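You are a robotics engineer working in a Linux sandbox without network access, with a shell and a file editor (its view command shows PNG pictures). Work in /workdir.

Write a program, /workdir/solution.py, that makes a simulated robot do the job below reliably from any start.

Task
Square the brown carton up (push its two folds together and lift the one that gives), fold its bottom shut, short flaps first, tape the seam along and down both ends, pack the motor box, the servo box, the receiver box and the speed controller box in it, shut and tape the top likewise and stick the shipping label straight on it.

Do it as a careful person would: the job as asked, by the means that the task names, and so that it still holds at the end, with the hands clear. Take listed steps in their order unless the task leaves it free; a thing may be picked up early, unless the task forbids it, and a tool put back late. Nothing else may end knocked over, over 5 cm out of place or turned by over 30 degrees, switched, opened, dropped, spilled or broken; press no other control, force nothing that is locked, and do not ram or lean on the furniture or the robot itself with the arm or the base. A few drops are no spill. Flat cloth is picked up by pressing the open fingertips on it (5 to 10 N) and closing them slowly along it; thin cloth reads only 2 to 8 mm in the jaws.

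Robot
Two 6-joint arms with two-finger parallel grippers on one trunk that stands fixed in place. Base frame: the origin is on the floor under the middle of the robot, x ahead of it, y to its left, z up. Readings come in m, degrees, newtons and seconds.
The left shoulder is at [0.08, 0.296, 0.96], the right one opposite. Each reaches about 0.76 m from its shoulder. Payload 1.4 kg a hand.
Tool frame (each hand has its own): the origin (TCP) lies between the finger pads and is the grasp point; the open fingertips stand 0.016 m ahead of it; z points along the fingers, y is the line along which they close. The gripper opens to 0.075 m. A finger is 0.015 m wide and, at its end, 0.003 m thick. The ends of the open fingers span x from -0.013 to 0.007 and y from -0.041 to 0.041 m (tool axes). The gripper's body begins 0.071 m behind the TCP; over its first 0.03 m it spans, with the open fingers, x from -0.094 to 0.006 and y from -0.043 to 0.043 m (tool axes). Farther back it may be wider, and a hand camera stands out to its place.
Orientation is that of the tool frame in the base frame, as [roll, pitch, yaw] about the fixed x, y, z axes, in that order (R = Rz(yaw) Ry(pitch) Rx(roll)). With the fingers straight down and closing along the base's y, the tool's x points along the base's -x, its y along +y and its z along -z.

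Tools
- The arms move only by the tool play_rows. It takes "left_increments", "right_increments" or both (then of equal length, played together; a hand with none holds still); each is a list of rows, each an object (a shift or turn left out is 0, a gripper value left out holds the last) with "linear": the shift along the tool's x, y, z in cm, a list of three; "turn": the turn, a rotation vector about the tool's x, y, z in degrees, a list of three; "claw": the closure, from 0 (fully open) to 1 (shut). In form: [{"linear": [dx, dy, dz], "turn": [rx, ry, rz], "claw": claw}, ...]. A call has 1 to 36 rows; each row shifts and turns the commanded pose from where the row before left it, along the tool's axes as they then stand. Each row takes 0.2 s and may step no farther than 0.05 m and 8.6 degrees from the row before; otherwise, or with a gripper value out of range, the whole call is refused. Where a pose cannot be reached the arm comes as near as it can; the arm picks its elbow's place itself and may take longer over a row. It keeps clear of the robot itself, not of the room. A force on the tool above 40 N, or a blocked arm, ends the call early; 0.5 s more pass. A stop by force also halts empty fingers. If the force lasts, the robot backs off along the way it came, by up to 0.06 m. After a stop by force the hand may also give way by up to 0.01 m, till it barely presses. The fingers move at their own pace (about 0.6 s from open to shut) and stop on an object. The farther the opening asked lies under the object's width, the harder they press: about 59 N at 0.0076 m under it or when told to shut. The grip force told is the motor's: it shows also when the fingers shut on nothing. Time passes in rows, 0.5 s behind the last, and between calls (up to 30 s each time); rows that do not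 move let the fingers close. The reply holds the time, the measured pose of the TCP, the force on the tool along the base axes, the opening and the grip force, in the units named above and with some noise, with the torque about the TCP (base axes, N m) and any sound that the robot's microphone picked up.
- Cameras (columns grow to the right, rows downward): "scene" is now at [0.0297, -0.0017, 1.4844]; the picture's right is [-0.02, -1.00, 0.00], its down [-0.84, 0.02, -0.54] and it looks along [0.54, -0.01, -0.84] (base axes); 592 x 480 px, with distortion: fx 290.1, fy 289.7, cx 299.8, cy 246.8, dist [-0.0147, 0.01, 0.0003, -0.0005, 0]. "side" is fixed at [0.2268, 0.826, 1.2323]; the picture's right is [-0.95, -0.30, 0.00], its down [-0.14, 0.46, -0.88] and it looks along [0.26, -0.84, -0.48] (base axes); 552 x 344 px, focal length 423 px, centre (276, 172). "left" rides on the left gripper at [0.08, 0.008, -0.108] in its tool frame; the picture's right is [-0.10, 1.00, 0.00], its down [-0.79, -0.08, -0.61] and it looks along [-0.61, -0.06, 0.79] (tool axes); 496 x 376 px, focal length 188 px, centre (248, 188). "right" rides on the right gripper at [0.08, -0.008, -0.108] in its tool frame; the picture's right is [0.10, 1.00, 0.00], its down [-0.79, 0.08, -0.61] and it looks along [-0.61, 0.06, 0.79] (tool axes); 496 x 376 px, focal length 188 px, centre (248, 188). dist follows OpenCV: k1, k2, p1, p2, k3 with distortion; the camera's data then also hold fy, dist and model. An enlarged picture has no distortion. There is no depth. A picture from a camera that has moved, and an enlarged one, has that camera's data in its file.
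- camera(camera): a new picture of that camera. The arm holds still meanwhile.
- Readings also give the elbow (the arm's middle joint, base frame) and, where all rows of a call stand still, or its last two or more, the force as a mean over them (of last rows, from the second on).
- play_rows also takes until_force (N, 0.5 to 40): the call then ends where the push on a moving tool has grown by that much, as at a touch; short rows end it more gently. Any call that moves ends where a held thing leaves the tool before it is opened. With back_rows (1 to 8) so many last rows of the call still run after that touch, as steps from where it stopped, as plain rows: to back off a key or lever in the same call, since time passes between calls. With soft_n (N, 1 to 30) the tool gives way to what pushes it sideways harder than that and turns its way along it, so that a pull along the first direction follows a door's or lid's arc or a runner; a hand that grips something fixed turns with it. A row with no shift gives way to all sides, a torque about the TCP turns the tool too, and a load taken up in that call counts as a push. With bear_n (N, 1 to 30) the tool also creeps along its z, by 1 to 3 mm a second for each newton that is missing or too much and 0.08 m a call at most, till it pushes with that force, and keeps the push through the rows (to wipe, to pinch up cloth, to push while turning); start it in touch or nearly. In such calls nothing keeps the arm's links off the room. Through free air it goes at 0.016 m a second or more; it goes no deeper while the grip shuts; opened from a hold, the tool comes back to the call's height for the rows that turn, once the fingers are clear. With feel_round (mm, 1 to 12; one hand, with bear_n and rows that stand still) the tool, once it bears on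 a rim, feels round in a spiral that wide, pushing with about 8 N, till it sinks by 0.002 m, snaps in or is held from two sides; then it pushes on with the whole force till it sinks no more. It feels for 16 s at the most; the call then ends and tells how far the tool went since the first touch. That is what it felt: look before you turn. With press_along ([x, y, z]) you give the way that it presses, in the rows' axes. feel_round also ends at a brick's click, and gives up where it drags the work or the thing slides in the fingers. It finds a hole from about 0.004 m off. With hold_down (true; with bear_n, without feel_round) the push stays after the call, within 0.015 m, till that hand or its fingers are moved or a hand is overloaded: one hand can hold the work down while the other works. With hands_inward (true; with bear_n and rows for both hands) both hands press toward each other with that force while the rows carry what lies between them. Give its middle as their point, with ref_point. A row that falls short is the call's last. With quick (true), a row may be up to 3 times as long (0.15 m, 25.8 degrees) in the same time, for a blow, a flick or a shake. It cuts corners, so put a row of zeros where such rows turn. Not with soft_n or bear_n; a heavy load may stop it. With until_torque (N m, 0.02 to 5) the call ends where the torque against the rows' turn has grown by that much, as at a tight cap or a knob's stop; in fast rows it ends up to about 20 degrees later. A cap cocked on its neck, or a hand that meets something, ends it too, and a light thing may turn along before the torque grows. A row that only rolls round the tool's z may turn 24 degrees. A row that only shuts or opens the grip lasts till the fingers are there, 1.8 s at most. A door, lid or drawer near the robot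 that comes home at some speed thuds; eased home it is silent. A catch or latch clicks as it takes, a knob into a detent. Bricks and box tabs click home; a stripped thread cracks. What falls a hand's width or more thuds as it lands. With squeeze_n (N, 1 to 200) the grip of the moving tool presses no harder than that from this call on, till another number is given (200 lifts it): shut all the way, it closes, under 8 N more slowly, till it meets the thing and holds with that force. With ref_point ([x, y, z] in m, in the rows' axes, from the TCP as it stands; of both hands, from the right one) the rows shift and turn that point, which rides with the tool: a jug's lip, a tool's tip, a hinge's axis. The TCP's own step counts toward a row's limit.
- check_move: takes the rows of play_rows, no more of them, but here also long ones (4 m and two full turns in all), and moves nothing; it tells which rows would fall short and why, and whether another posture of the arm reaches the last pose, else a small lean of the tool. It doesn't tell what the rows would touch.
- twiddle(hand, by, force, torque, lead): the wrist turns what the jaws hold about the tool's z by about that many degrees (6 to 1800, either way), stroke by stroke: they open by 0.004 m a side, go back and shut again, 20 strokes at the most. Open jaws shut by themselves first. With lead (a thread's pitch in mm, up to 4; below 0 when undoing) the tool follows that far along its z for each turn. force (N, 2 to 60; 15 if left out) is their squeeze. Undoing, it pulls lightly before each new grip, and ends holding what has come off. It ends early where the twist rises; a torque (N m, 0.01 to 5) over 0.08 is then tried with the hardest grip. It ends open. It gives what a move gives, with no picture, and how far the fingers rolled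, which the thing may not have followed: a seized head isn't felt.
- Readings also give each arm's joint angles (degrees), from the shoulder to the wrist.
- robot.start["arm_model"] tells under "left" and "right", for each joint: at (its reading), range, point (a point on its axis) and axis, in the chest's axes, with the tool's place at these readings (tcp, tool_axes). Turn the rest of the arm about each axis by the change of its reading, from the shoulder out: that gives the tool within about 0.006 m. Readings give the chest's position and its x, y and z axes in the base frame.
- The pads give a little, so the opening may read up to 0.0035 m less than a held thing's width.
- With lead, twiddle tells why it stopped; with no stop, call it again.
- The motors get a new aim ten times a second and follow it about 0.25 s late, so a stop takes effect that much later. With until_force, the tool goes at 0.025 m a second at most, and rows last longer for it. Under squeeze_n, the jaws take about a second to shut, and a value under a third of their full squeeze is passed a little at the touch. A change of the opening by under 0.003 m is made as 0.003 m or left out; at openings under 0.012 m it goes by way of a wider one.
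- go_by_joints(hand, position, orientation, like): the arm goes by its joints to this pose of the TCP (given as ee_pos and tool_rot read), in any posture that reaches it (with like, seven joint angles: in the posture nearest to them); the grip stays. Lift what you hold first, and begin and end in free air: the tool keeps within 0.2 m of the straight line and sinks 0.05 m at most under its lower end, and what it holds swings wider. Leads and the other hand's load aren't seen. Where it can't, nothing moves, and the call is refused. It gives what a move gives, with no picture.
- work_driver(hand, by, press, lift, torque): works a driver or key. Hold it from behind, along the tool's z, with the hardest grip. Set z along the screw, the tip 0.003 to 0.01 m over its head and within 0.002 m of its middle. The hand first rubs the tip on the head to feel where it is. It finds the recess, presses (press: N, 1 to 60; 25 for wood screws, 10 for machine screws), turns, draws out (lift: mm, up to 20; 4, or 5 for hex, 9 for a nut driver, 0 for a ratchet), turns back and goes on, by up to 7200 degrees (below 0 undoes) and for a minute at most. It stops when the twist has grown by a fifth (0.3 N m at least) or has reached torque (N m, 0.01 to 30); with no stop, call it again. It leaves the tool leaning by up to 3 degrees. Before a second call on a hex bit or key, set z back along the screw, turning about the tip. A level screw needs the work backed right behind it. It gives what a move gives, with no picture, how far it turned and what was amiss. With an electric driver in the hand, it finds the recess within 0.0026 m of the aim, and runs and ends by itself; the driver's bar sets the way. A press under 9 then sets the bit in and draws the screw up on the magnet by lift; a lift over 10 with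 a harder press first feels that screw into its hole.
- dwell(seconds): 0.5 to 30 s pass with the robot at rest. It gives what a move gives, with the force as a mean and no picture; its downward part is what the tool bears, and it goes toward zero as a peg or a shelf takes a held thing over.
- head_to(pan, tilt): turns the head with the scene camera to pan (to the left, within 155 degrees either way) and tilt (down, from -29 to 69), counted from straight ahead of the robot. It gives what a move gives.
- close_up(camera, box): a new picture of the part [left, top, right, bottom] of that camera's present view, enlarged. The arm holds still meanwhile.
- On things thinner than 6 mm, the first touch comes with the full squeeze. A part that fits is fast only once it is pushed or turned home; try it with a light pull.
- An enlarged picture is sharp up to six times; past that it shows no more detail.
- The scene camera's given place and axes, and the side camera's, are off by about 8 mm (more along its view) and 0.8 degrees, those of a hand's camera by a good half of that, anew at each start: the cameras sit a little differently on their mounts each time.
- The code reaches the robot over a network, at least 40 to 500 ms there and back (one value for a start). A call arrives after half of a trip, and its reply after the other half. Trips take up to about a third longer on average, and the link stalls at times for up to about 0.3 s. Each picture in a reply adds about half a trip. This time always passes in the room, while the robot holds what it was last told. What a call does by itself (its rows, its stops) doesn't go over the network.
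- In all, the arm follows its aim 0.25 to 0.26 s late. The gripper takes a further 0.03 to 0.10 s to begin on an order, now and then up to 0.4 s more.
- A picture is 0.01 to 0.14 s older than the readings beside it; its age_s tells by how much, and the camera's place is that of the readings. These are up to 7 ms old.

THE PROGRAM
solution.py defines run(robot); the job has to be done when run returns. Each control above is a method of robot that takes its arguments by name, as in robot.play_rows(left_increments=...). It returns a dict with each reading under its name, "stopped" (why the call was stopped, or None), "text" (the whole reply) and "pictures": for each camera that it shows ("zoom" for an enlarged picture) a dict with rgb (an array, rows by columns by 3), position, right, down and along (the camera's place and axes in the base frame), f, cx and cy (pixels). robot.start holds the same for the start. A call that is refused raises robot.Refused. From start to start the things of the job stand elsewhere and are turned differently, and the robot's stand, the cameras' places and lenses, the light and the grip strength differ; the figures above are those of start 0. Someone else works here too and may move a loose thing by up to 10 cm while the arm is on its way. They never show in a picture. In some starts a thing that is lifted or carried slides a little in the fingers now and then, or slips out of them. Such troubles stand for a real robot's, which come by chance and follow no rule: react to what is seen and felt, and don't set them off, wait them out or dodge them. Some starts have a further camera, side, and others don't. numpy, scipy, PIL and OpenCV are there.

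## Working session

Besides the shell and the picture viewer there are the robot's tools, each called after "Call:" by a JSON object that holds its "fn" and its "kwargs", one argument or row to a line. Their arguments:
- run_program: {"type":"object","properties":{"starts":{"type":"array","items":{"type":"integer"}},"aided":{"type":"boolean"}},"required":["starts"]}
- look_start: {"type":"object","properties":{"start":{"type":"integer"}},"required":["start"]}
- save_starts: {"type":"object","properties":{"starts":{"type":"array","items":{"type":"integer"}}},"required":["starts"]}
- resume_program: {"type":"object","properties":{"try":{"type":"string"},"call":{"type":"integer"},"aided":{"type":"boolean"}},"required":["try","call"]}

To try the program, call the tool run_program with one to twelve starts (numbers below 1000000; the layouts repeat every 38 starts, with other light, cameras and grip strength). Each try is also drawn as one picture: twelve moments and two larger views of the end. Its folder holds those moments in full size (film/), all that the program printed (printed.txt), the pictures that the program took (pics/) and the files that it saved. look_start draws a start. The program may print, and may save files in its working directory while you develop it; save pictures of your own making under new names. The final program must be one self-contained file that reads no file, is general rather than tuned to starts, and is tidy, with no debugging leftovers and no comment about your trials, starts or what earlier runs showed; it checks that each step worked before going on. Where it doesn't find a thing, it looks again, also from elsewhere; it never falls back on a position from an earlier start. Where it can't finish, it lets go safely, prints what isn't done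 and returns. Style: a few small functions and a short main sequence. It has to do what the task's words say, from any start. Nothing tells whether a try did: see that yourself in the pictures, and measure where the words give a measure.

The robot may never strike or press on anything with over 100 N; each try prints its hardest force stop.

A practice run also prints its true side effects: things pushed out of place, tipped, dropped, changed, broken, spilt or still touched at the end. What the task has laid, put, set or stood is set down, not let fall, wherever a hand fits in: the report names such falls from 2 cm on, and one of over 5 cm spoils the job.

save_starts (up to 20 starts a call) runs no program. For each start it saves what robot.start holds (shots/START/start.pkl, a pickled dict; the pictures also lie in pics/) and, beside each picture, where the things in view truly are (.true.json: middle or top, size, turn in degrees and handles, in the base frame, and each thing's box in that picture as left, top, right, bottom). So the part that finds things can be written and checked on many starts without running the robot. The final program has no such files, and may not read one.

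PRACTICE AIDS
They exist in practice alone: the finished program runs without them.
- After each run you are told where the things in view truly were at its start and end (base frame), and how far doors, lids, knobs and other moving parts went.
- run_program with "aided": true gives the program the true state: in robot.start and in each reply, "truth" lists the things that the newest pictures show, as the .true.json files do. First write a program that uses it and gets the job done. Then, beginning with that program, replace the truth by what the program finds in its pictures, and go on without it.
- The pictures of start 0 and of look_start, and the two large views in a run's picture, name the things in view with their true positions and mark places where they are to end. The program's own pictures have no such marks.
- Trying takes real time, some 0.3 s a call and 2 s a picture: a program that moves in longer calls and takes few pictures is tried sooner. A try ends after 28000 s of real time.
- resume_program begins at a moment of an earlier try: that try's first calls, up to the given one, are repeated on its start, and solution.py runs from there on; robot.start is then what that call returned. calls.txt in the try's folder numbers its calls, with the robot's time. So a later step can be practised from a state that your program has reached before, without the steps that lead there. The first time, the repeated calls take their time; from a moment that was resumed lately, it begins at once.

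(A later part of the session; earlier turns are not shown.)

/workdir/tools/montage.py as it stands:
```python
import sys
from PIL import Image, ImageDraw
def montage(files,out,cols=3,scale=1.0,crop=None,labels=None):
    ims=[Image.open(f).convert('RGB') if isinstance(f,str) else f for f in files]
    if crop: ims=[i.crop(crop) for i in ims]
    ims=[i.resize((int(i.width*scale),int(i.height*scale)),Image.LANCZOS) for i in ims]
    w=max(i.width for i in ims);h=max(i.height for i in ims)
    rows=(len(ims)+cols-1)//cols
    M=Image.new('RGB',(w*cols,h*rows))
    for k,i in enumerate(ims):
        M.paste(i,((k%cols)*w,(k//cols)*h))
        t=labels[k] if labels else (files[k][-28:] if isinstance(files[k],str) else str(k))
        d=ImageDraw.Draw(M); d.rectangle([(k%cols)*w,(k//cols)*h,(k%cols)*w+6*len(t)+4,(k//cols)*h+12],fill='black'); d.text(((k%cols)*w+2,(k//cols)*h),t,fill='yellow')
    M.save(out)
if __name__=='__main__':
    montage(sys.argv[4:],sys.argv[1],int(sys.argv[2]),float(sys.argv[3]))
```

View /workdir/v/a.png

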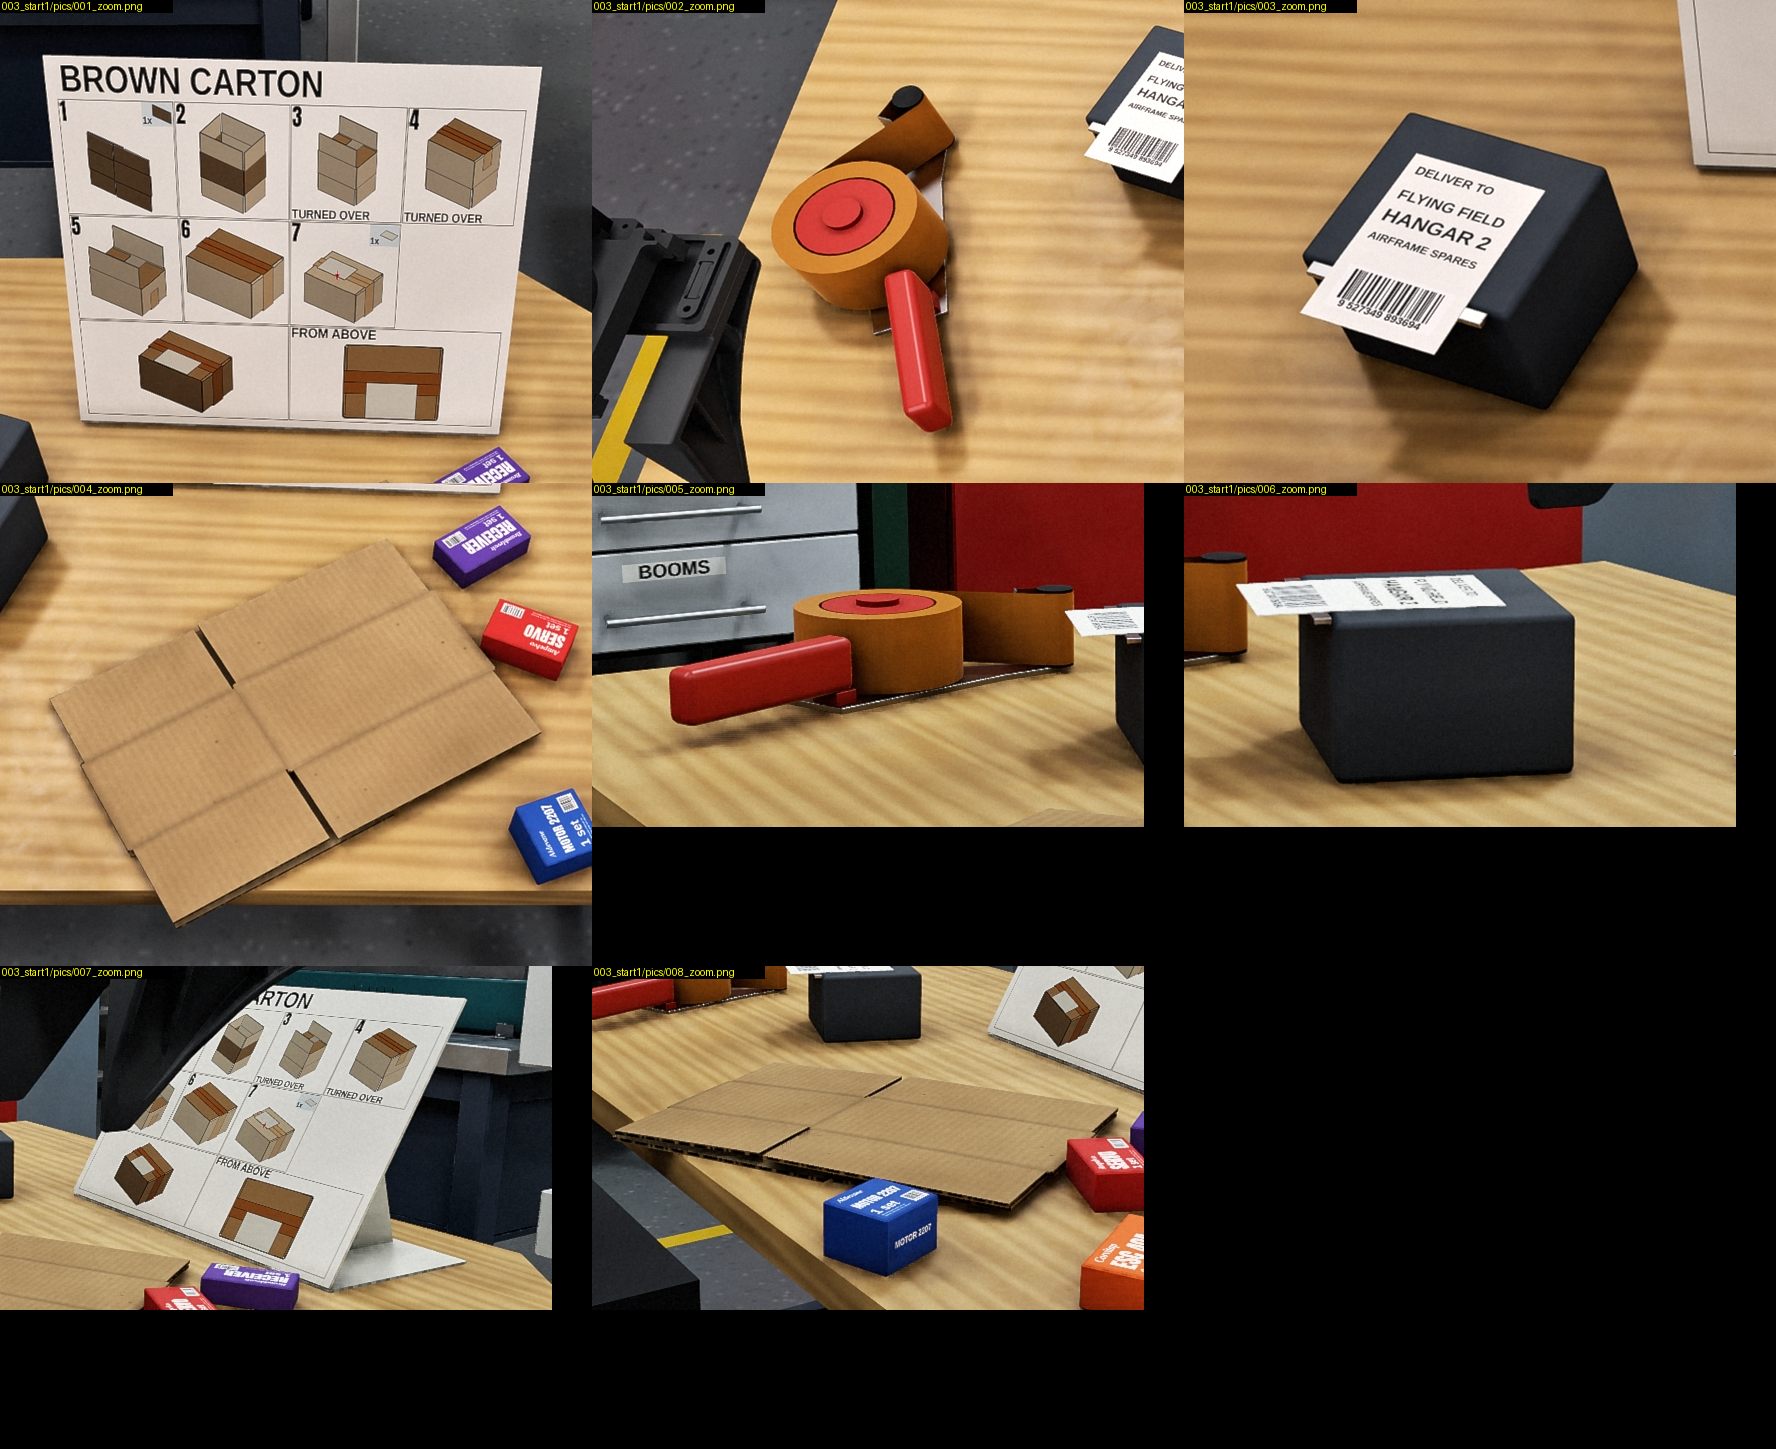

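View /workdir/runs/003_start1/film.png

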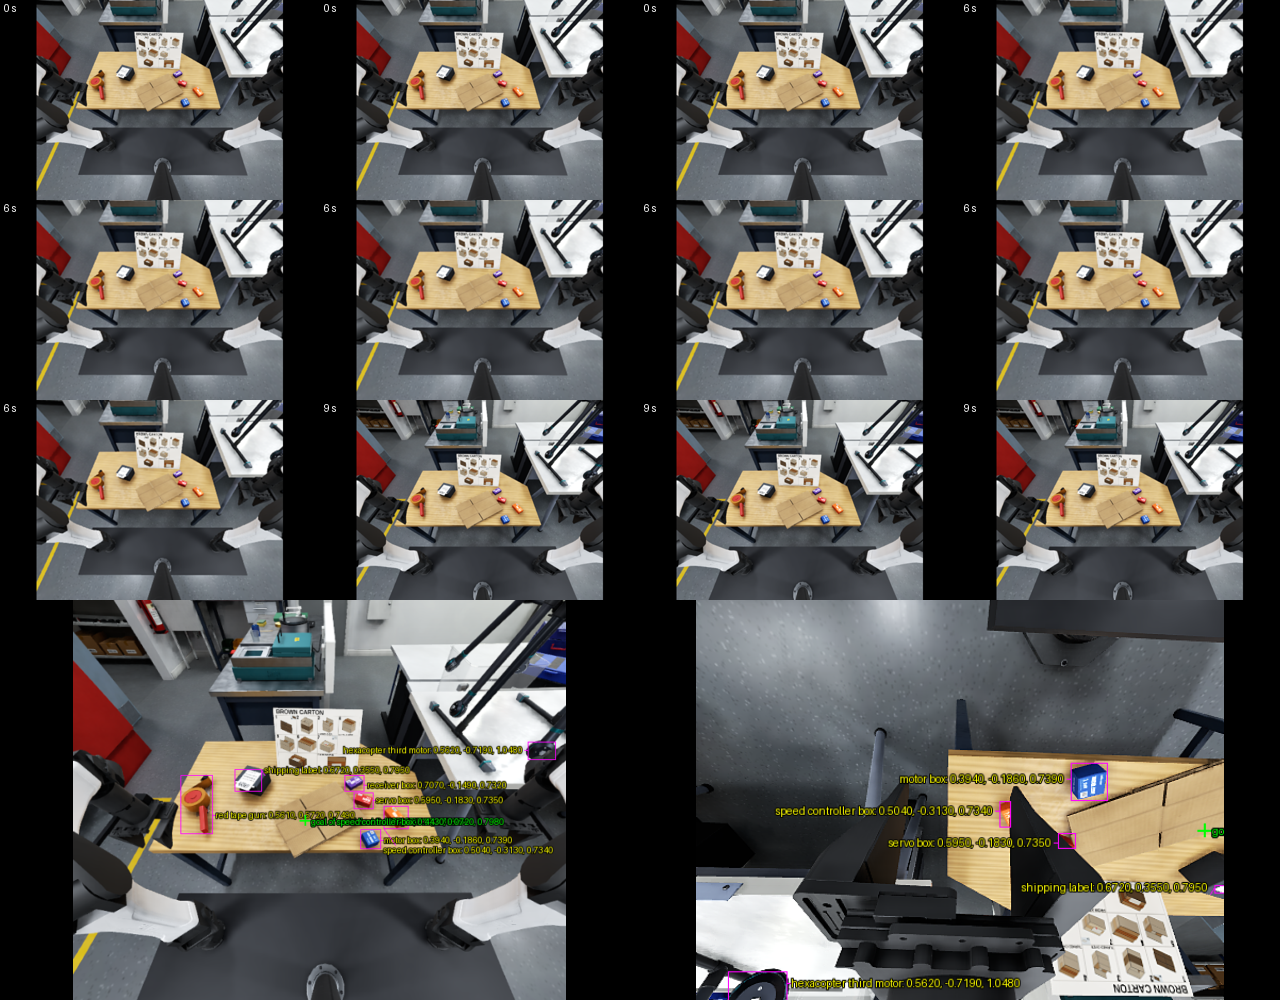

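```bash
cd /workdir; cat > solution.py <<'E'
import numpy as np, json, time
from scipy.spatial.transform import Rotation as Rot
np.set_printoptions(precision=4,suppress=True,linewidth=200)
def Rrpy(a): return Rot.from_euler('xyz',a,degrees=True).as_matrix()
def Rz(a): return Rrpy([0,0,a])
def Ry(a): return Rrpy([0,a,0])
def Rx(a): return Rrpy([a,0,0])
DOWN=np.diag([-1.,1,-1])
class B:
    def __init__(s,robot):
        s.robot=robot; s.r=robot.start
        s.cmd={h:s.pose(h) for h in('left','right')}
    def pose(s,h): return np.array(s.r[h+'_ee_pos']),Rrpy(s.r[h+'_tool_rot'])
    def go(s,h,p,R,step=0.03,claw=None,**kw):
        p0,R0=s.cmd[h]; p=np.array(p)
        rv=Rot.from_matrix(R0.T@R).as_rotvec()
        n=int(max(1,np.ceil(np.linalg.norm(p-p0)/step),np.ceil(np.degrees(np.linalg.norm(rv))/6)))
        rows=[];Rc=R0
        for i in range(n):
            row={'linear':list(Rc.T@(p-p0)/n*100),'turn':list(np.degrees(rv/n))}
            if claw is not None: row['claw']=claw
            rows.append(row); Rc=Rc@Rot.from_rotvec(rv/n).as_matrix()
        for k in range(0,n,36):
            s.r=s.robot.play_rows(**{h+'_increments':rows[k:k+36]},**kw)
        s.cmd[h]=(p,R)
        pm,Rm=s.pose(h)
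        print(h,'t',s.r['clock'],'cmd',p,'err',(pm-p)*1000,'rot',np.degrees(Rot.from_matrix(Rm@R.T).as_rotvec()),'F',s.r[h+'_contact_force'],s.r['stopped'],s.r[h+'_joint angles'])
def zoom_at(b,cam,P,half,pic):
    d=np.array(P)-pic['position']; z=d@pic['along']
    u=pic['cx']+pic['f']*(d@pic['right'])/z; v=pic['cy']+pic['f']*(d@pic['down'])/z
    return b.robot.close_up(camera=cam,box=[int(u-half),int(v-half*.8),int(u+half),int(v+half*.8)])
def run(robot):
    b=B(robot)
    for box in ([240,85,300,135],[290,85,350,135],[240,120,350,165]):
        robot.close_up(camera='scene',box=box)
    G=np.array([0.561,0.572,0.749])
    for p,R in [([0.42,0.53,0.92],DOWN),([0.56,0.55,0.86],Ry(25)@DOWN),([0.52,0.57,0.86],Ry(-10)@DOWN),([0.55,0.45,0.86],Rz(90)@DOWN),([0.60,0.45,0.85],Rz(90)@Ry(-30)@DOWN),([0.5,0.5,0.95],DOWN),([0.58,0.68,0.85],Rz(-70)@DOWN)]:
        b.go('left',p,R)
        r=robot.camera(camera='left')
        print(r['text'], [ (t['name'],t['centre']) for t in r['truth'] if 'gun' in t['name']])
        try: zoom_at(b,'left',G+[0.09,0.02,0],70,r['pictures']['left'])
        except robot.Refused as e: print(e)
    print(b.r['text'])
    for i in range(3):
        r=robot.play_rows(left_increments=[{'linear':[0,0,0]}])
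        print(r['left_ee_pos'],r['left_tool_rot'],r['left_contact_force'])
    for i in range(6):
        r=robot.play_rows(left_increments=[{'linear':[0,0.2,0]}])
        print(r['left_ee_pos'],r['left_tool_rot'],r['left_contact_force'])
    for i in range(6):
        r=robot.play_rows(left_increments=[{'linear':[0,-0.2,0]}])
        print(r['left_ee_pos'],r['left_tool_rot'],r['left_contact_force'])
    for i in range(6):
        r=robot.play_rows(left_increments=[{'linear':[0,0,-0.2]}])
        print(r['left_ee_pos'],r['left_tool_rot'],r['left_contact_force'])
    for i in range(6):
        r=robot.play_rows(left_increments=[{'linear':[0,0,0.2]}])
        print(r['left_ee_pos'],r['left_tool_rot'],r['left_contact_force'])
E
```

```text
(no output)
```

Call:
{"fn": "run_program", "kwargs": {
  "starts": [1],
  "aided": true
}}

```text
start 1: the program ran to its end; ended at 57 s after 51 calls; force stops 0; side effects: none; picture: runs/004_start1/film.png
truly, at the start (base frame, m): brown carton middle [0.482, 0.095, 0.722], turned -60.0 degrees; motor box middle [0.394, -0.186, 0.739], turned 21.0 degrees; brown carton inside top [0.443, 0.072, 0.798], turned -60.0 degrees; servo box middle [0.595, -0.183, 0.735], turned 65.0 degrees; receiver box middle [0.707, -0.149, 0.732], turned 125.0 degrees; speed controller box middle [0.504, -0.313, 0.734], turned 29.0 degrees; shipping label middle [0.672, 0.355, 0.795], turned -110.0 degrees; hexacopter third motor middle [0.562, -0.719, 1.048], turned to -0.0 degrees (shut 0.0, open 360.0); red tape gun middle [0.561, 0.572, 0.749], turned 22.0 degrees
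truly, at the end (base frame, m): motor box middle [0.394, -0.186, 0.739], turned 21.0 degrees; brown carton inside top [0.443, 0.072, 0.798], turned -60.0 degrees; servo box middle [0.595, -0.183, 0.735], turned 65.0 degrees; receiver box middle [0.707, -0.149, 0.732], turned 125.0 degrees; speed controller box middle [0.504, -0.313, 0.734], turned 29.0 degrees; shipping label middle [0.672, 0.355, 0.795], turned -110.0 degrees; red tape gun middle [0.561, 0.572, 0.749], turned 22.0 degrees; hexacopter third motor middle [0.562, -0.719, 1.048], turned to -0.0 degrees (shut 0.0, open 360.0); label feeder middle [0.697, 0.346, 0.757], turned -110.0 degrees
truly, parts that move: hexacopter third motor turns from 0 (shut) to 360 (open) degrees: -0 at the start, -0 to -0 on the way, -0 at the end; brown carton left top flap turns from 90 (shut) to 0 (open) degrees: 0 at the start, 0 to 0 on the way, 0 at the end; brown carton left wall turns from 90 (shut) to 0 (open) degrees: 2 at the start, 2 to 2 on the way, 2 at the end; brown carton front top flap turns from 90 (shut) to 0 (open) degrees: 0 at the start, 0 to 0 on the way, 0 at the end; brown carton left bottom flap turns from 90 (shut) to 0 (open) degrees: 0 at the start, 0 to 0 on the way, 0 at the end; brown carton front bottom flap turns from 90 (shut) to 0 (open) degrees: 0 at the start, 0 to 0 on the way, 0 at the end
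72, 0.749])]
clock: 26.9
left_ee_pos: [0.4564, 0.6606, 0.9123]
left_tool_rot: [158.5, 7.3, 108.8]
left_contact_force: [-6.7, -7.4, -1.8]
left_torque: [-0.03, 0.01, 0.01]
left_finger_gap: 0.075
left_gripper_force: 0.1
left_joint angles: [-42.6, 42.0, 0.0, 64.9, 55.8, 75.1, -110.1]
left_elbow: [0.2052, 0.433, 1.1561]
right_ee_pos: [0.262, -0.464, 0.9933]
right_tool_rot: [-179.4, -0.1, 179.9]
right_contact_force: [-0.2, 0.9, -0.7]
right_torque: [-0.01, 0.05, 0.04]
right_finger_gap: 0.075
right_gripper_force: 0.0
right_joint angles: [-33.4, 4.9, 0.0, 96.5, 78.3, 90.5, -33.3]
right_elbow: [0.095, -0.3229, 1.223]
left joints allow a turn about the tool's z of: [0.0, -70.0]
chest position: [-0.0, -0.0001, 0.96]
chest axes: [[1.0, 0.0, 0.0], [0.0, 1.0, 0.0], [0.0, 0.0, 1.0]]
head pan, tilt: [0.2, 63.5]
[0.4563, 0.6606, 0.9125] [158.5, 7.4, 108.8] [-2.9, -3.5, -0.9]
[0.4564, 0.6607, 0.9125] [158.5, 7.4, 108.8] [-3.4, -3.4, -0.9]
[0.4564, 0.6607, 0.9125] [158.5, 7.4, 108.8] [-2.4, -3.1, -0.4]
[0.4588, 0.6618, 0.9133] [158.4, 7.3, 108.8] [-3.7, -4.4, -1.2]
[0.46, 0.6631, 0.9138] [158.4, 7.3, 108.7] [-6.8, -7.1, -1.3]
[0.4614, 0.6632, 0.9143] [158.4, 7.3, 108.7] [-4.2, -3.7, -0.7]
[0.4635, 0.6639, 0.9152] [158.3, 7.3, 108.6] [-4.0, -4.6, -2.1]
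[0.4655, 0.6653, 0.9156] [158.4, 7.3, 108.6] [-8.8, -8.5, -2.0]
[0.4674, 0.6662, 0.916] [158.4, 7.3, 108.5] [-8.0, -7.5, -1.9]
[0.4649, 0.6649, 0.9132] [158.8, 7.5, 108.7] [-2.1, -3.5, -1.5]
[0.4626, 0.6633, 0.9126] [158.9, 7.6, 108.7] [3.5, 4.8, 0.3]
[0.4619, 0.6632, 0.9129] [158.9, 7.5, 108.7] [7.9, 8.1, 0.2]
[0.4598, 0.6625, 0.9126] [158.9, 7.5, 108.8] [8.7, 8.7, 1.8]
[0.458, 0.6617, 0.9103] [159.0, 7.6, 108.8] [-5.8, -6.2, -2.4]
[0.4566, 0.6611, 0.9099] [159.0, 7.6, 108.8] [5.2, 5.0, 0.7]
[0.4562, 0.6607, 0.9115] [158.9, 7.5, 108.8] [4.5, 2.9, 0.3]
[0.4551, 0.6609, 0.9128] [158.8, 7.5, 108.8] [0.8, 0.8, -1.3]
[0.4541, 0.6615, 0.9158] [158.8, 7.4, 108.8] [-4.5, -5.2, -1.6]
[0.4538, 0.6611, 0.9171] [158.8, 7.4, 108.8] [2.8, 1.5, 0.0]
[0.4524, 0.6608, 0.9193] [158.8, 7.4, 108.8] [8.2, 8.4, 1.1]
[0.4519, 0.6614, 0.9198] [158.9, 7.4, 108.8] [0.0, 0.2, -1.0]
[0.4527, 0.6608, 0.9195] [158.8, 7.4, 108.7] [-6.2, -5.9, -2.4]
[0.453, 0.6611, 0.9195] [158.7, 7.3, 108.7] [-0.6, -0.3, -0.1]
[0.4537, 0.6616, 0.9178] [158.7, 7.3, 108.7] [-2.3, -2.7, 1.5]
[0.454, 0.6616, 0.9167] [158.7, 7.3, 108.7] [0.2, -1.0, 1.0]
[0.4549, 0.6616, 0.9137] [158.9, 7.4, 108.6] [-4.0, -3.4, -1.1]
[0.4559, 0.6618, 0.9118] [158.8, 7.4, 108.6] [-3.1, -3.5, -0.6]
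```

```bash
cd /workdir; head -16 runs/004_start1/printed.txt | cut -c1-250; ls runs/004_start1/pics/*.png | tr '\n' ' '; python3 tools/montage.py v/a.png 3 1.0 runs/004_start1/pics/00[1-3]_zoom.png;  python3 tools/montage.py v/b.png 4 0.95 $(ls runs/004_start1/pics/*.png | tail -14)
```

```text
left t 3.7 cmd [0.42 0.53 0.92] err [-1.1 -0.1  0.4] rot [ 0.1002  0.1999 -0.1002] F [-8.7, -4.8, -2.5] None [-29.6, 46.9, 0.0, 52.3, 80.9, 90.2, -29.7]
taken [('red tape gun', [0.561, 0.572, 0.749])]
left t 5.9 cmd [0.56 0.55 0.86] err [-126.6  -19.1   53.3] rot [  0.0585 -22.5001  -0.2213] F [-8.7, -4.4, -1.4] None [-28.5, 55.2, 0.0, 39.2, 87.7, 91.2, -28.7]
taken [('red tape gun', [0.561, 0.572, 0.749])]
left t 9.0 cmd [0.52 0.57 0.86] err [-123.5  -18.6   35.8] rot [  0.2265 -22.1996   0.2699] F [4.8, 4.4, 0.3] None [-41.3, 19.7, 0.0, 102.9, 31.8, 69.7, -36.4]
taken [('red tape gun', [0.561, 0.572, 0.749])]
left t 14.3 cmd [0.55 0.45 0.86] err [-124.6  -18.4   47.6] rot [ -0.0393 -22.5     -0.1974] F [-1.2, -0.2, -3.4] None [-30.2, 14.7, 0.0, 108.6, 37.1, 78.9, 61.6]
taken [('red tape gun', [0.561, 0.572, 0.749])]
left t 17.3 cmd [0.6  0.45 0.85] err [-125.4  -18.5   68.8] rot [ -0.0491 -22.4494  -0.1242] F [4.3, 0.2, 1.0] None [-13.9, 14.5, 0.0, 107.4, 29.2, 113.8, 75.8]
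taken [('red tape gun', [0.561, 0.572, 0.749])]
left t 22.4 cmd [0.5  0.5  0.95] err [-153.9  -18.4   21.6] rot [  0.0592 -22.5999   0.2961] F [-2.8, -2.7, -1.7] None [-34.6, 5.1, 0.0, 101.1, 54.9, 77.5, -32.2]
taken [('red tape gun', [0.561, 0.572, 0.749])]
left t 26.9 cmd [0.58 0.68 0.85] err [-123.6  -19.4   62.3] rot [  0.3273 -22.6474   0.1853] F [-6.7, -7.4, -1.8] None [-42.6, 42.0, 0.0, 64.9, 55.8, 75.1, -110.1]
taken [('red tape gun', [0.561, 0.572, 0.749])]
clock: 26.9
left_ee_pos: [0.4564, 0.6606, 0.9123]
runs/004_start1/pics/000_left.png runs/004_start1/pics/000_right.png runs/004_start1/pics/000_scene.png runs/004_start1/pics/000_side.png runs/004_start1/pics/001_zoom.png runs/004_start1/pics/002_zoom.png runs/004_start1/pics/003_zoom.png runs/004_start1/pics/005_left.png runs/004_start1/pics/006_zoom.png runs/004_start1/pics/009_left.png runs/004_start1/pics/010_zoom.png runs/004_start1/pics/012_left.png runs/004_start1/pics/013_zoom.png runs/004_start1/pics/016_left.png runs/004_start1/pics/017_zoom.png runs/004_start1/pics/019_left.png runs/004_start1/pics/020_zoom.png runs/004_start1/pics/023_left.png runs/004_start1/pics/024_zoom.png runs/004_start1/pics/026_left.png runs/004_start1/pics/027_zoom.png 
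```

View /workdir/v/a.png

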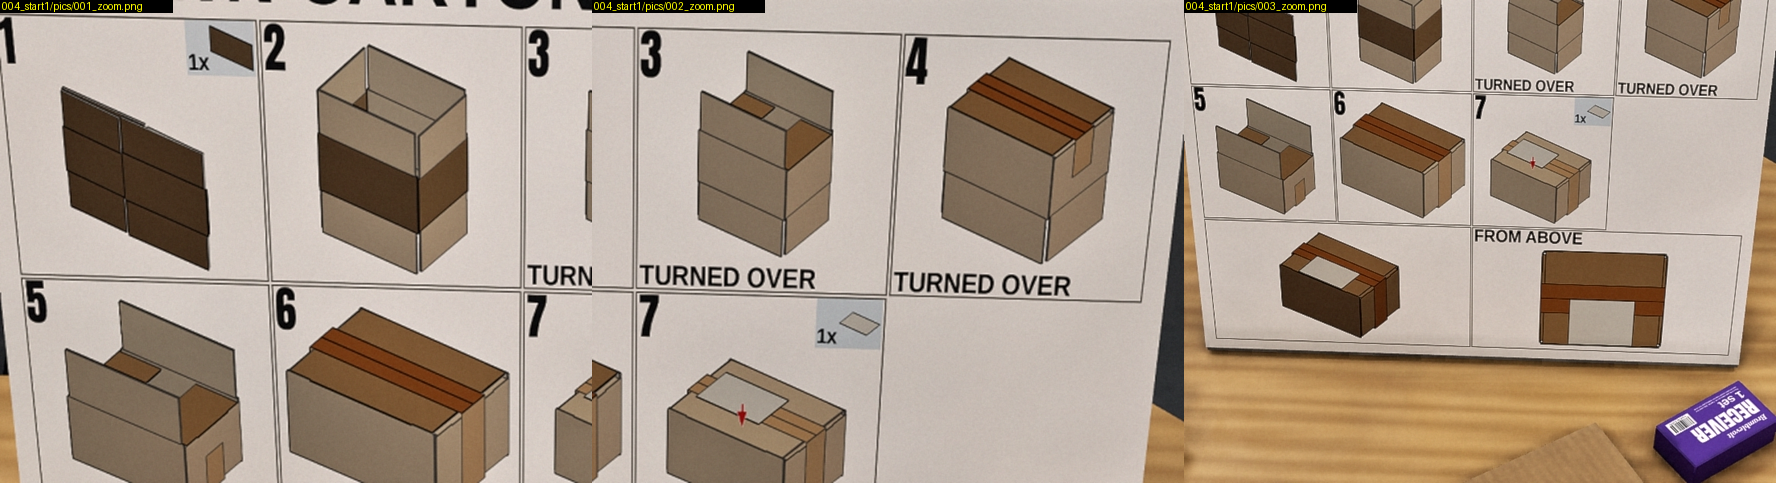

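View /workdir/v/b.png

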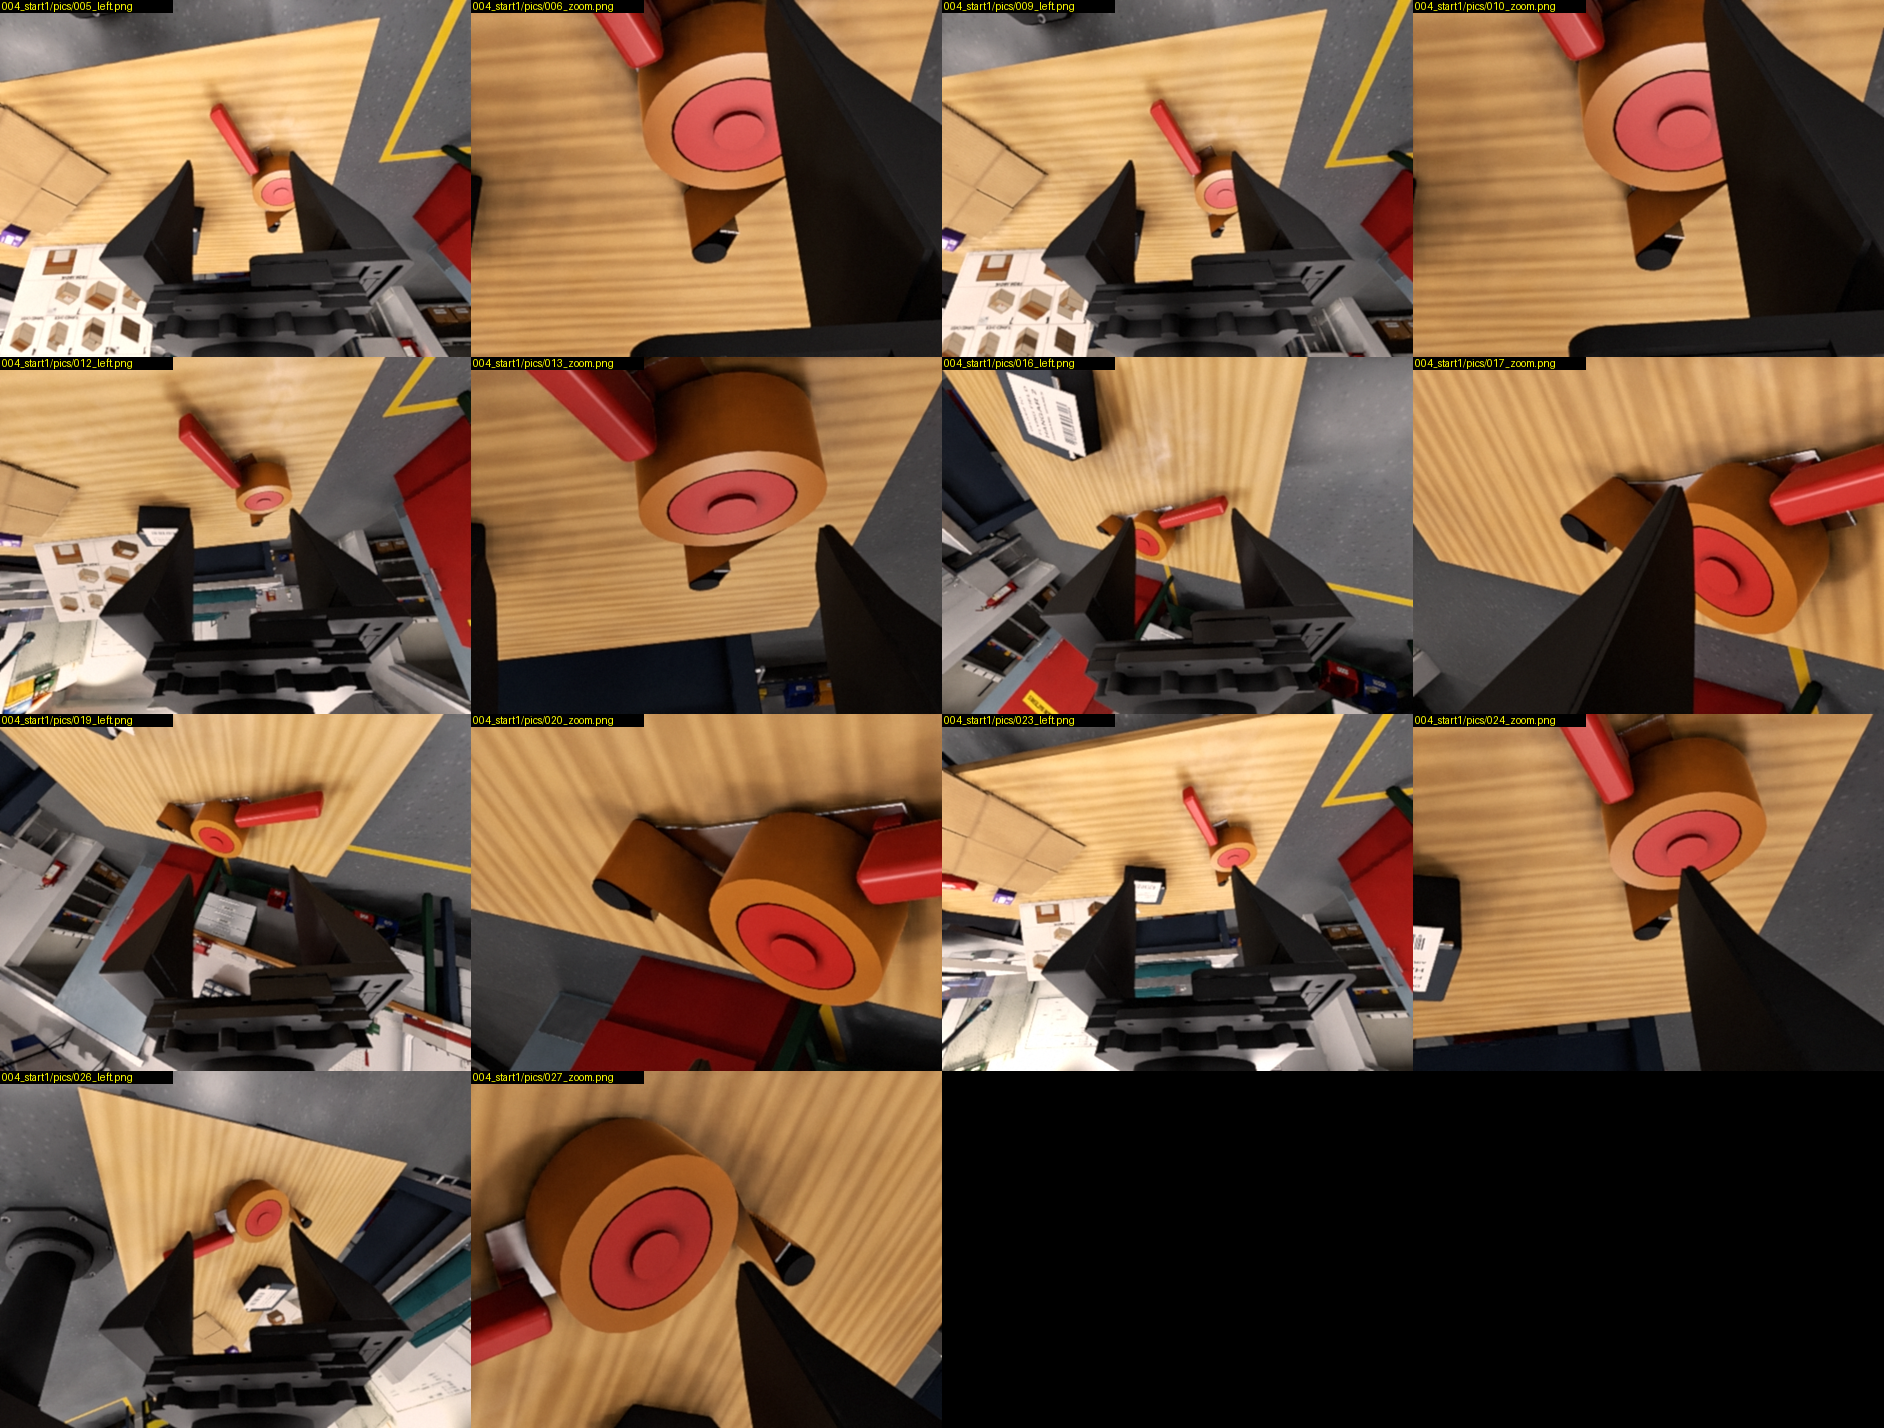

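```bash
cd /workdir; head -30 runs/004_start1/calls.txt; python3 -c "
import importlib
for m in ['mujoco','numba','torch','sklearn','skimage','matplotlib','cv2','scipy','numpy']:
    try: print(m,importlib.import_module(m).__version__)
    except Exception as e: print(m,'no')
"; which gcc g++ cc; python3 - <<'E'
import pickle,numpy as np
from scipy.spatial.transform import Rotation as Rot
np.set_printoptions(precision=4,suppress=True,linewidth=200)
for i in (0,1,2,3):
  s=pickle.load(open(f'shots/{i}/start.pkl','rb'))
  for h in('left','right'):
    m=s['arm_model'][h]; P=np.array(m['point']);A=np.array(m['axis']);tcp=np.array(m['tcp']);R=np.array(m['tool_axes']).T
    # bring to a canonical configuration
    q=np.array([0,0,0,90,0,90,0.]); 
    for j in range(7):
        if j==2: continue
        Q=Rot.from_rotvec(A[j]*np.radians(q[j]-m['at'][j])).as_matrix()
        P[j+1:]=(P[j+1:]-P[j])@Q.T+P[j]; A[j+1:]=A[j+1:]@Q.T; tcp=Q@(tcp-P[j])+P[j]; R=Q@R
    if i<1: print(h);print(np.c_[P,A]);print(R)
    print(tcp)
E
```

```text
1 0.2 s close_up
2 0.8 s close_up
3 1.3 s close_up
4 3.7 s play_rows
5 4.1 s camera
6 4.6 s close_up
7 5.9 s play_rows
8 6.3 s camera
9 6.8 s close_up
10 9.0 s play_rows
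11 9.4 s camera
12 10.0 s close_up
13 14.3 s play_rows
14 14.6 s camera
15 15.1 s close_up
16 17.3 s play_rows
17 17.6 s camera
18 18.1 s close_up
19 22.4 s play_rows
20 22.8 s camera
21 23.3 s close_up
22 26.9 s play_rows
23 27.3 s camera
24 27.8 s close_up
25 29.1 s play_rows
26 30.2 s play_rows
27 31.2 s play_rows
28 32.3 s play_rows
29 33.4 s play_rows
30 34.5 s play_rows
mujoco 3.10.0
numba no
torch no
sklearn no
skimage no
matplotlib no
cv2 4.12.0
scipy 1.16.1
numpy 2.3.5
left
[[ 0.06    0.3    -0.0409  0.      0.     -1.    ]
 [ 0.08    0.3     0.      0.      1.      0.    ]
 [ 0.08    0.3     0.      0.      0.      0.    ]
 [ 0.08    0.3     0.264   0.      1.     -0.    ]
 [ 0.325   0.3     0.324   0.      1.     -0.    ]
 [ 0.399   0.3     0.3636  0.0001 -0.      1.    ]
 [ 0.4343  0.3     0.3241 -1.      0.      0.    ]]
[[-0.      0.      1.    ]
 [-0.0001  1.     -0.    ]
 [-1.     -0.0001 -0.    ]]
[0.5653 0.3    0.2801]
right
[[ 0.06   -0.3    -0.0409  0.      0.      1.    ]
 [ 0.08   -0.3     0.     -0.0001  1.      0.    ]
 [ 0.08   -0.3     0.      0.      0.      0.    ]
 [ 0.08   -0.2999  0.264  -0.0001  1.     -0.    ]
 [ 0.325  -0.3     0.324  -0.0001  1.     -0.    ]
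 [ 0.399  -0.3     0.3635  0.0001  0.     -1.    ]
 [ 0.4343 -0.3     0.324   1.      0.0001  0.0001]]
[[ 0.0001 -0.0001  1.    ]
 [-0.0001  1.      0.0001]
 [-1.     -0.0001  0.0001]]
[ 0.5653 -0.3     0.28  ]
[0.5653 0.3    0.28  ]
[ 0.5653 -0.3     0.28  ]
[0.5653 0.2999 0.2799]
[ 0.5653 -0.3     0.2799]
[0.5653 0.3    0.28  ]
[ 0.5652 -0.3001  0.2799]which: no gcc in (/usr/local/sbin:/usr/local/bin:/usr/sbin:/usr/bin:/sbin:/bin)
which: no g++ in (/usr/local/sbin:/usr/local/bin:/usr/sbin:/usr/bin:/sbin:/bin)
which: no cc in (/usr/local/sbin:/usr/local/bin:/usr/sbin:/usr/bin:/sbin:/bin)
```

```bash
cd /workdir; mkdir -p src exp; cat > src/base.py <<'E'
import numpy as np
import cv2
from scipy.optimize import least_squares
from scipy.spatial.transform import Rotation, Slerp

TABLE = 0.72
HANDS = ("left", "right")
SIDE = {"left": 1.0, "right": -1.0}
X, Y, Z = np.eye(3)
DOWN = np.diag([-1.0, 1.0, -1.0])
JOINT_LOW = np.array([-148.0, -88, 2, -88, 2, -118])
JOINT_HIGH = np.array([173.0, 118, 175, 88, 178, 118])


def vec(*a):
    return np.array(a, float)


def unit(v):
    return np.asarray(v, float) / np.linalg.norm(v)


def rot(axis, degrees):
    return Rotation.from_rotvec(unit(axis) * np.radians(degrees)).as_matrix()


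def turn_of(R):
    return Rotation.from_matrix(R).as_rotvec(degrees=True)


def wrap(a, period=360.0):
    return (a + period / 2) % period - period / 2


def frame(z, x=None, y=None):
    """Tool orientation with the fingers along z and its x (or y) axis as near as possible to the one given."""
    z = unit(z)
    if x is None:
        x = np.cross(y, z)
    x = unit(x - (x @ z) * z)
    return np.column_stack([x, np.cross(z, x), z])


def joints_for(hand, p, R):
    """The six joint angles for a tool pose, or None when it is too far."""
    s = SIDE[hand]
    w = p - 0.1663 * R[:, 2] - 0.044 * R[:, 0] - vec(0.06, 0.3 * s, 0.96)
    pan = np.degrees(np.arctan2(w[1], w[0]))
    local = rot(Z, -pan) @ R
    swing = np.degrees(np.arcsin(np.clip(local[1, 2], -1, 1)))
    pitch = np.arctan2(-local[2, 2], local[0, 2])
    rest = (rot(Y, np.degrees(pitch)) @ rot(Z, swing)).T @ local
    roll = np.degrees(np.arctan2(rest[2, 1], rest[1, 1]))
    r, h = np.hypot(w[0], w[1]) - 0.02 - 0.074 * np.cos(pitch), w[2] + 0.074 * np.sin(pitch)
    upper, fore = 0.264, np.hypot(0.245, 0.06)
    c = (r * r + h * h - upper ** 2 - fore ** 2) / (2 * upper * fore)
    if abs(c) > 1:
        return None
    bend = np.arccos(c)
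    shoulder = np.degrees(np.arctan2(r, h) - np.arctan2(fore * np.sin(bend), upper + fore * np.cos(bend)))
    elbow = np.degrees(bend + np.arctan2(0.06, 0.245))
    return vec(-s * pan, shoulder, elbow, np.degrees(pitch) - shoulder - elbow + 90, 90 + s * swing, -s * roll)


def margin(hand, p, R):
    """Degrees left to the nearest joint limit (or to the stretched elbow); below 0 the pose is out of reach."""
    q = joints_for(hand, p, R)
    if q is None:
        return -90.0
    return min((q - JOINT_LOW).min(), (JOINT_HIGH - q).min(), q[2] - 22)
E
python3 - <<'E'
import pickle,sys
sys.path.insert(0,'src')
from base import *
np.set_printoptions(precision=1,suppress=True,linewidth=200)
for i in (0,1,2):
  s=pickle.load(open(f'shots/{i}/start.pkl','rb'))
  for h in HANDS:
    R=Rotation.from_euler('xyz',s[h+'_tool_rot'],degrees=True).as_matrix()
    print(joints_for(h,vec(*s[h+'_ee_pos']),R),s[h+'_joint angles'])
print(joints_for('left',vec(0.4564, 0.6606, 0.9123),Rotation.from_euler('xyz',[158.5, 7.3, 108.8],degrees=True).as_matrix()),[-42.6, 42.0, 0.0, 64.9, 55.8, 75.1, -110.1])
# reach with fingers down
for z in (0.74,0.8,0.85,0.9,0.95,1.0,1.05):
    print(z,[ (round(r,2),int(margin('left',vec(0.06+r,0.3,z),DOWN))) for r in np.arange(0.1,0.56,0.05)])
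E
```

```text
[12.7  9.1 87.4 83.4 90.1 12.6] [12.7, 9.0, 0.0, 87.4, 83.4, 90.1, 12.6]
[-23.2   5.2  99.3  75.2  90.5 -23.1] [-23.3, 5.3, 0.0, 99.3, 75.3, 90.4, -23.2]
[-33.3   4.5  98.   77.3  90.6 -33.1] [-33.3, 4.4, 0.0, 98.0, 77.3, 90.5, -33.1]
[-33.4   4.8  96.6  78.3  90.5 -33.3] [-33.4, 4.9, 0.0, 96.5, 78.4, 90.5, -33.3]
[32.1 17.6 82.7 79.6 89.7 31.9] [32.1, 17.7, 0.0, 82.7, 79.6, 89.7, 31.9]
[-42.3  24.8  84.2  70.8  90.4 -42.1] [-42.3, 24.7, 0.0, 84.3, 70.7, 90.4, -42.1]
[ -42.6   42.    65.    55.7   75.2 -110.1] [-42.6, 42.0, 0.0, 64.9, 55.8, 75.1, -110.1]
0.74 [(np.float64(0.1), 9), (np.float64(0.15), 20), (np.float64(0.2), 32), (np.float64(0.25), 45), (np.float64(0.3), 59), (np.float64(0.35), 53), (np.float64(0.4), 44), (np.float64(0.45), 33), (np.float64(0.5), -90), (np.float64(0.55), -90)]
0.8 [(np.float64(0.1), 14), (np.float64(0.15), 24), (np.float64(0.2), 36), (np.float64(0.25), 48), (np.float64(0.3), 49), (np.float64(0.35), 43), (np.float64(0.4), 35), (np.float64(0.45), 24), (np.float64(0.5), -90), (np.float64(0.55), -90)]
0.85 [(np.float64(0.1), 21), (np.float64(0.15), 30), (np.float64(0.2), 41), (np.float64(0.25), 42), (np.float64(0.3), 38), (np.float64(0.35), 33), (np.float64(0.4), 26), (np.float64(0.45), 14), (np.float64(0.5), -90), (np.float64(0.55), -90)]
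0.9 [(np.float64(0.1), 24), (np.float64(0.15), 29), (np.float64(0.2), 31), (np.float64(0.25), 30), (np.float64(0.3), 28), (np.float64(0.35), 23), (np.float64(0.4), 16), (np.float64(0.45), 1), (np.float64(0.5), -90), (np.float64(0.55), -90)]
0.95 [(np.float64(0.1), 11), (np.float64(0.15), 16), (np.float64(0.2), 19), (np.float64(0.25), 19), (np.float64(0.3), 17), (np.float64(0.35), 12), (np.float64(0.4), 4), (np.float64(0.45), -90), (np.float64(0.5), -90), (np.float64(0.55), -90)]
1.0 [(np.float64(0.1), 0), (np.float64(0.15), 5), (np.float64(0.2), 7), (np.float64(0.25), 7), (np.float64(0.3), 5), (np.float64(0.35), 0), (np.float64(0.4), -11), (np.float64(0.45), -90), (np.float64(0.5), -90), (np.float64(0.55), -90)]
1.05 [(np.float64(0.1), -9), (np.float64(0.15), -5), (np.float64(0.2), -3), (np.float64(0.25), -3), (np.float64(0.3), -6), (np.float64(0.35), -14), (np.float64(0.4), -90), (np.float64(0.45), -90), (np.float64(0.5), -90), (np.float64(0.55), -90)]
```

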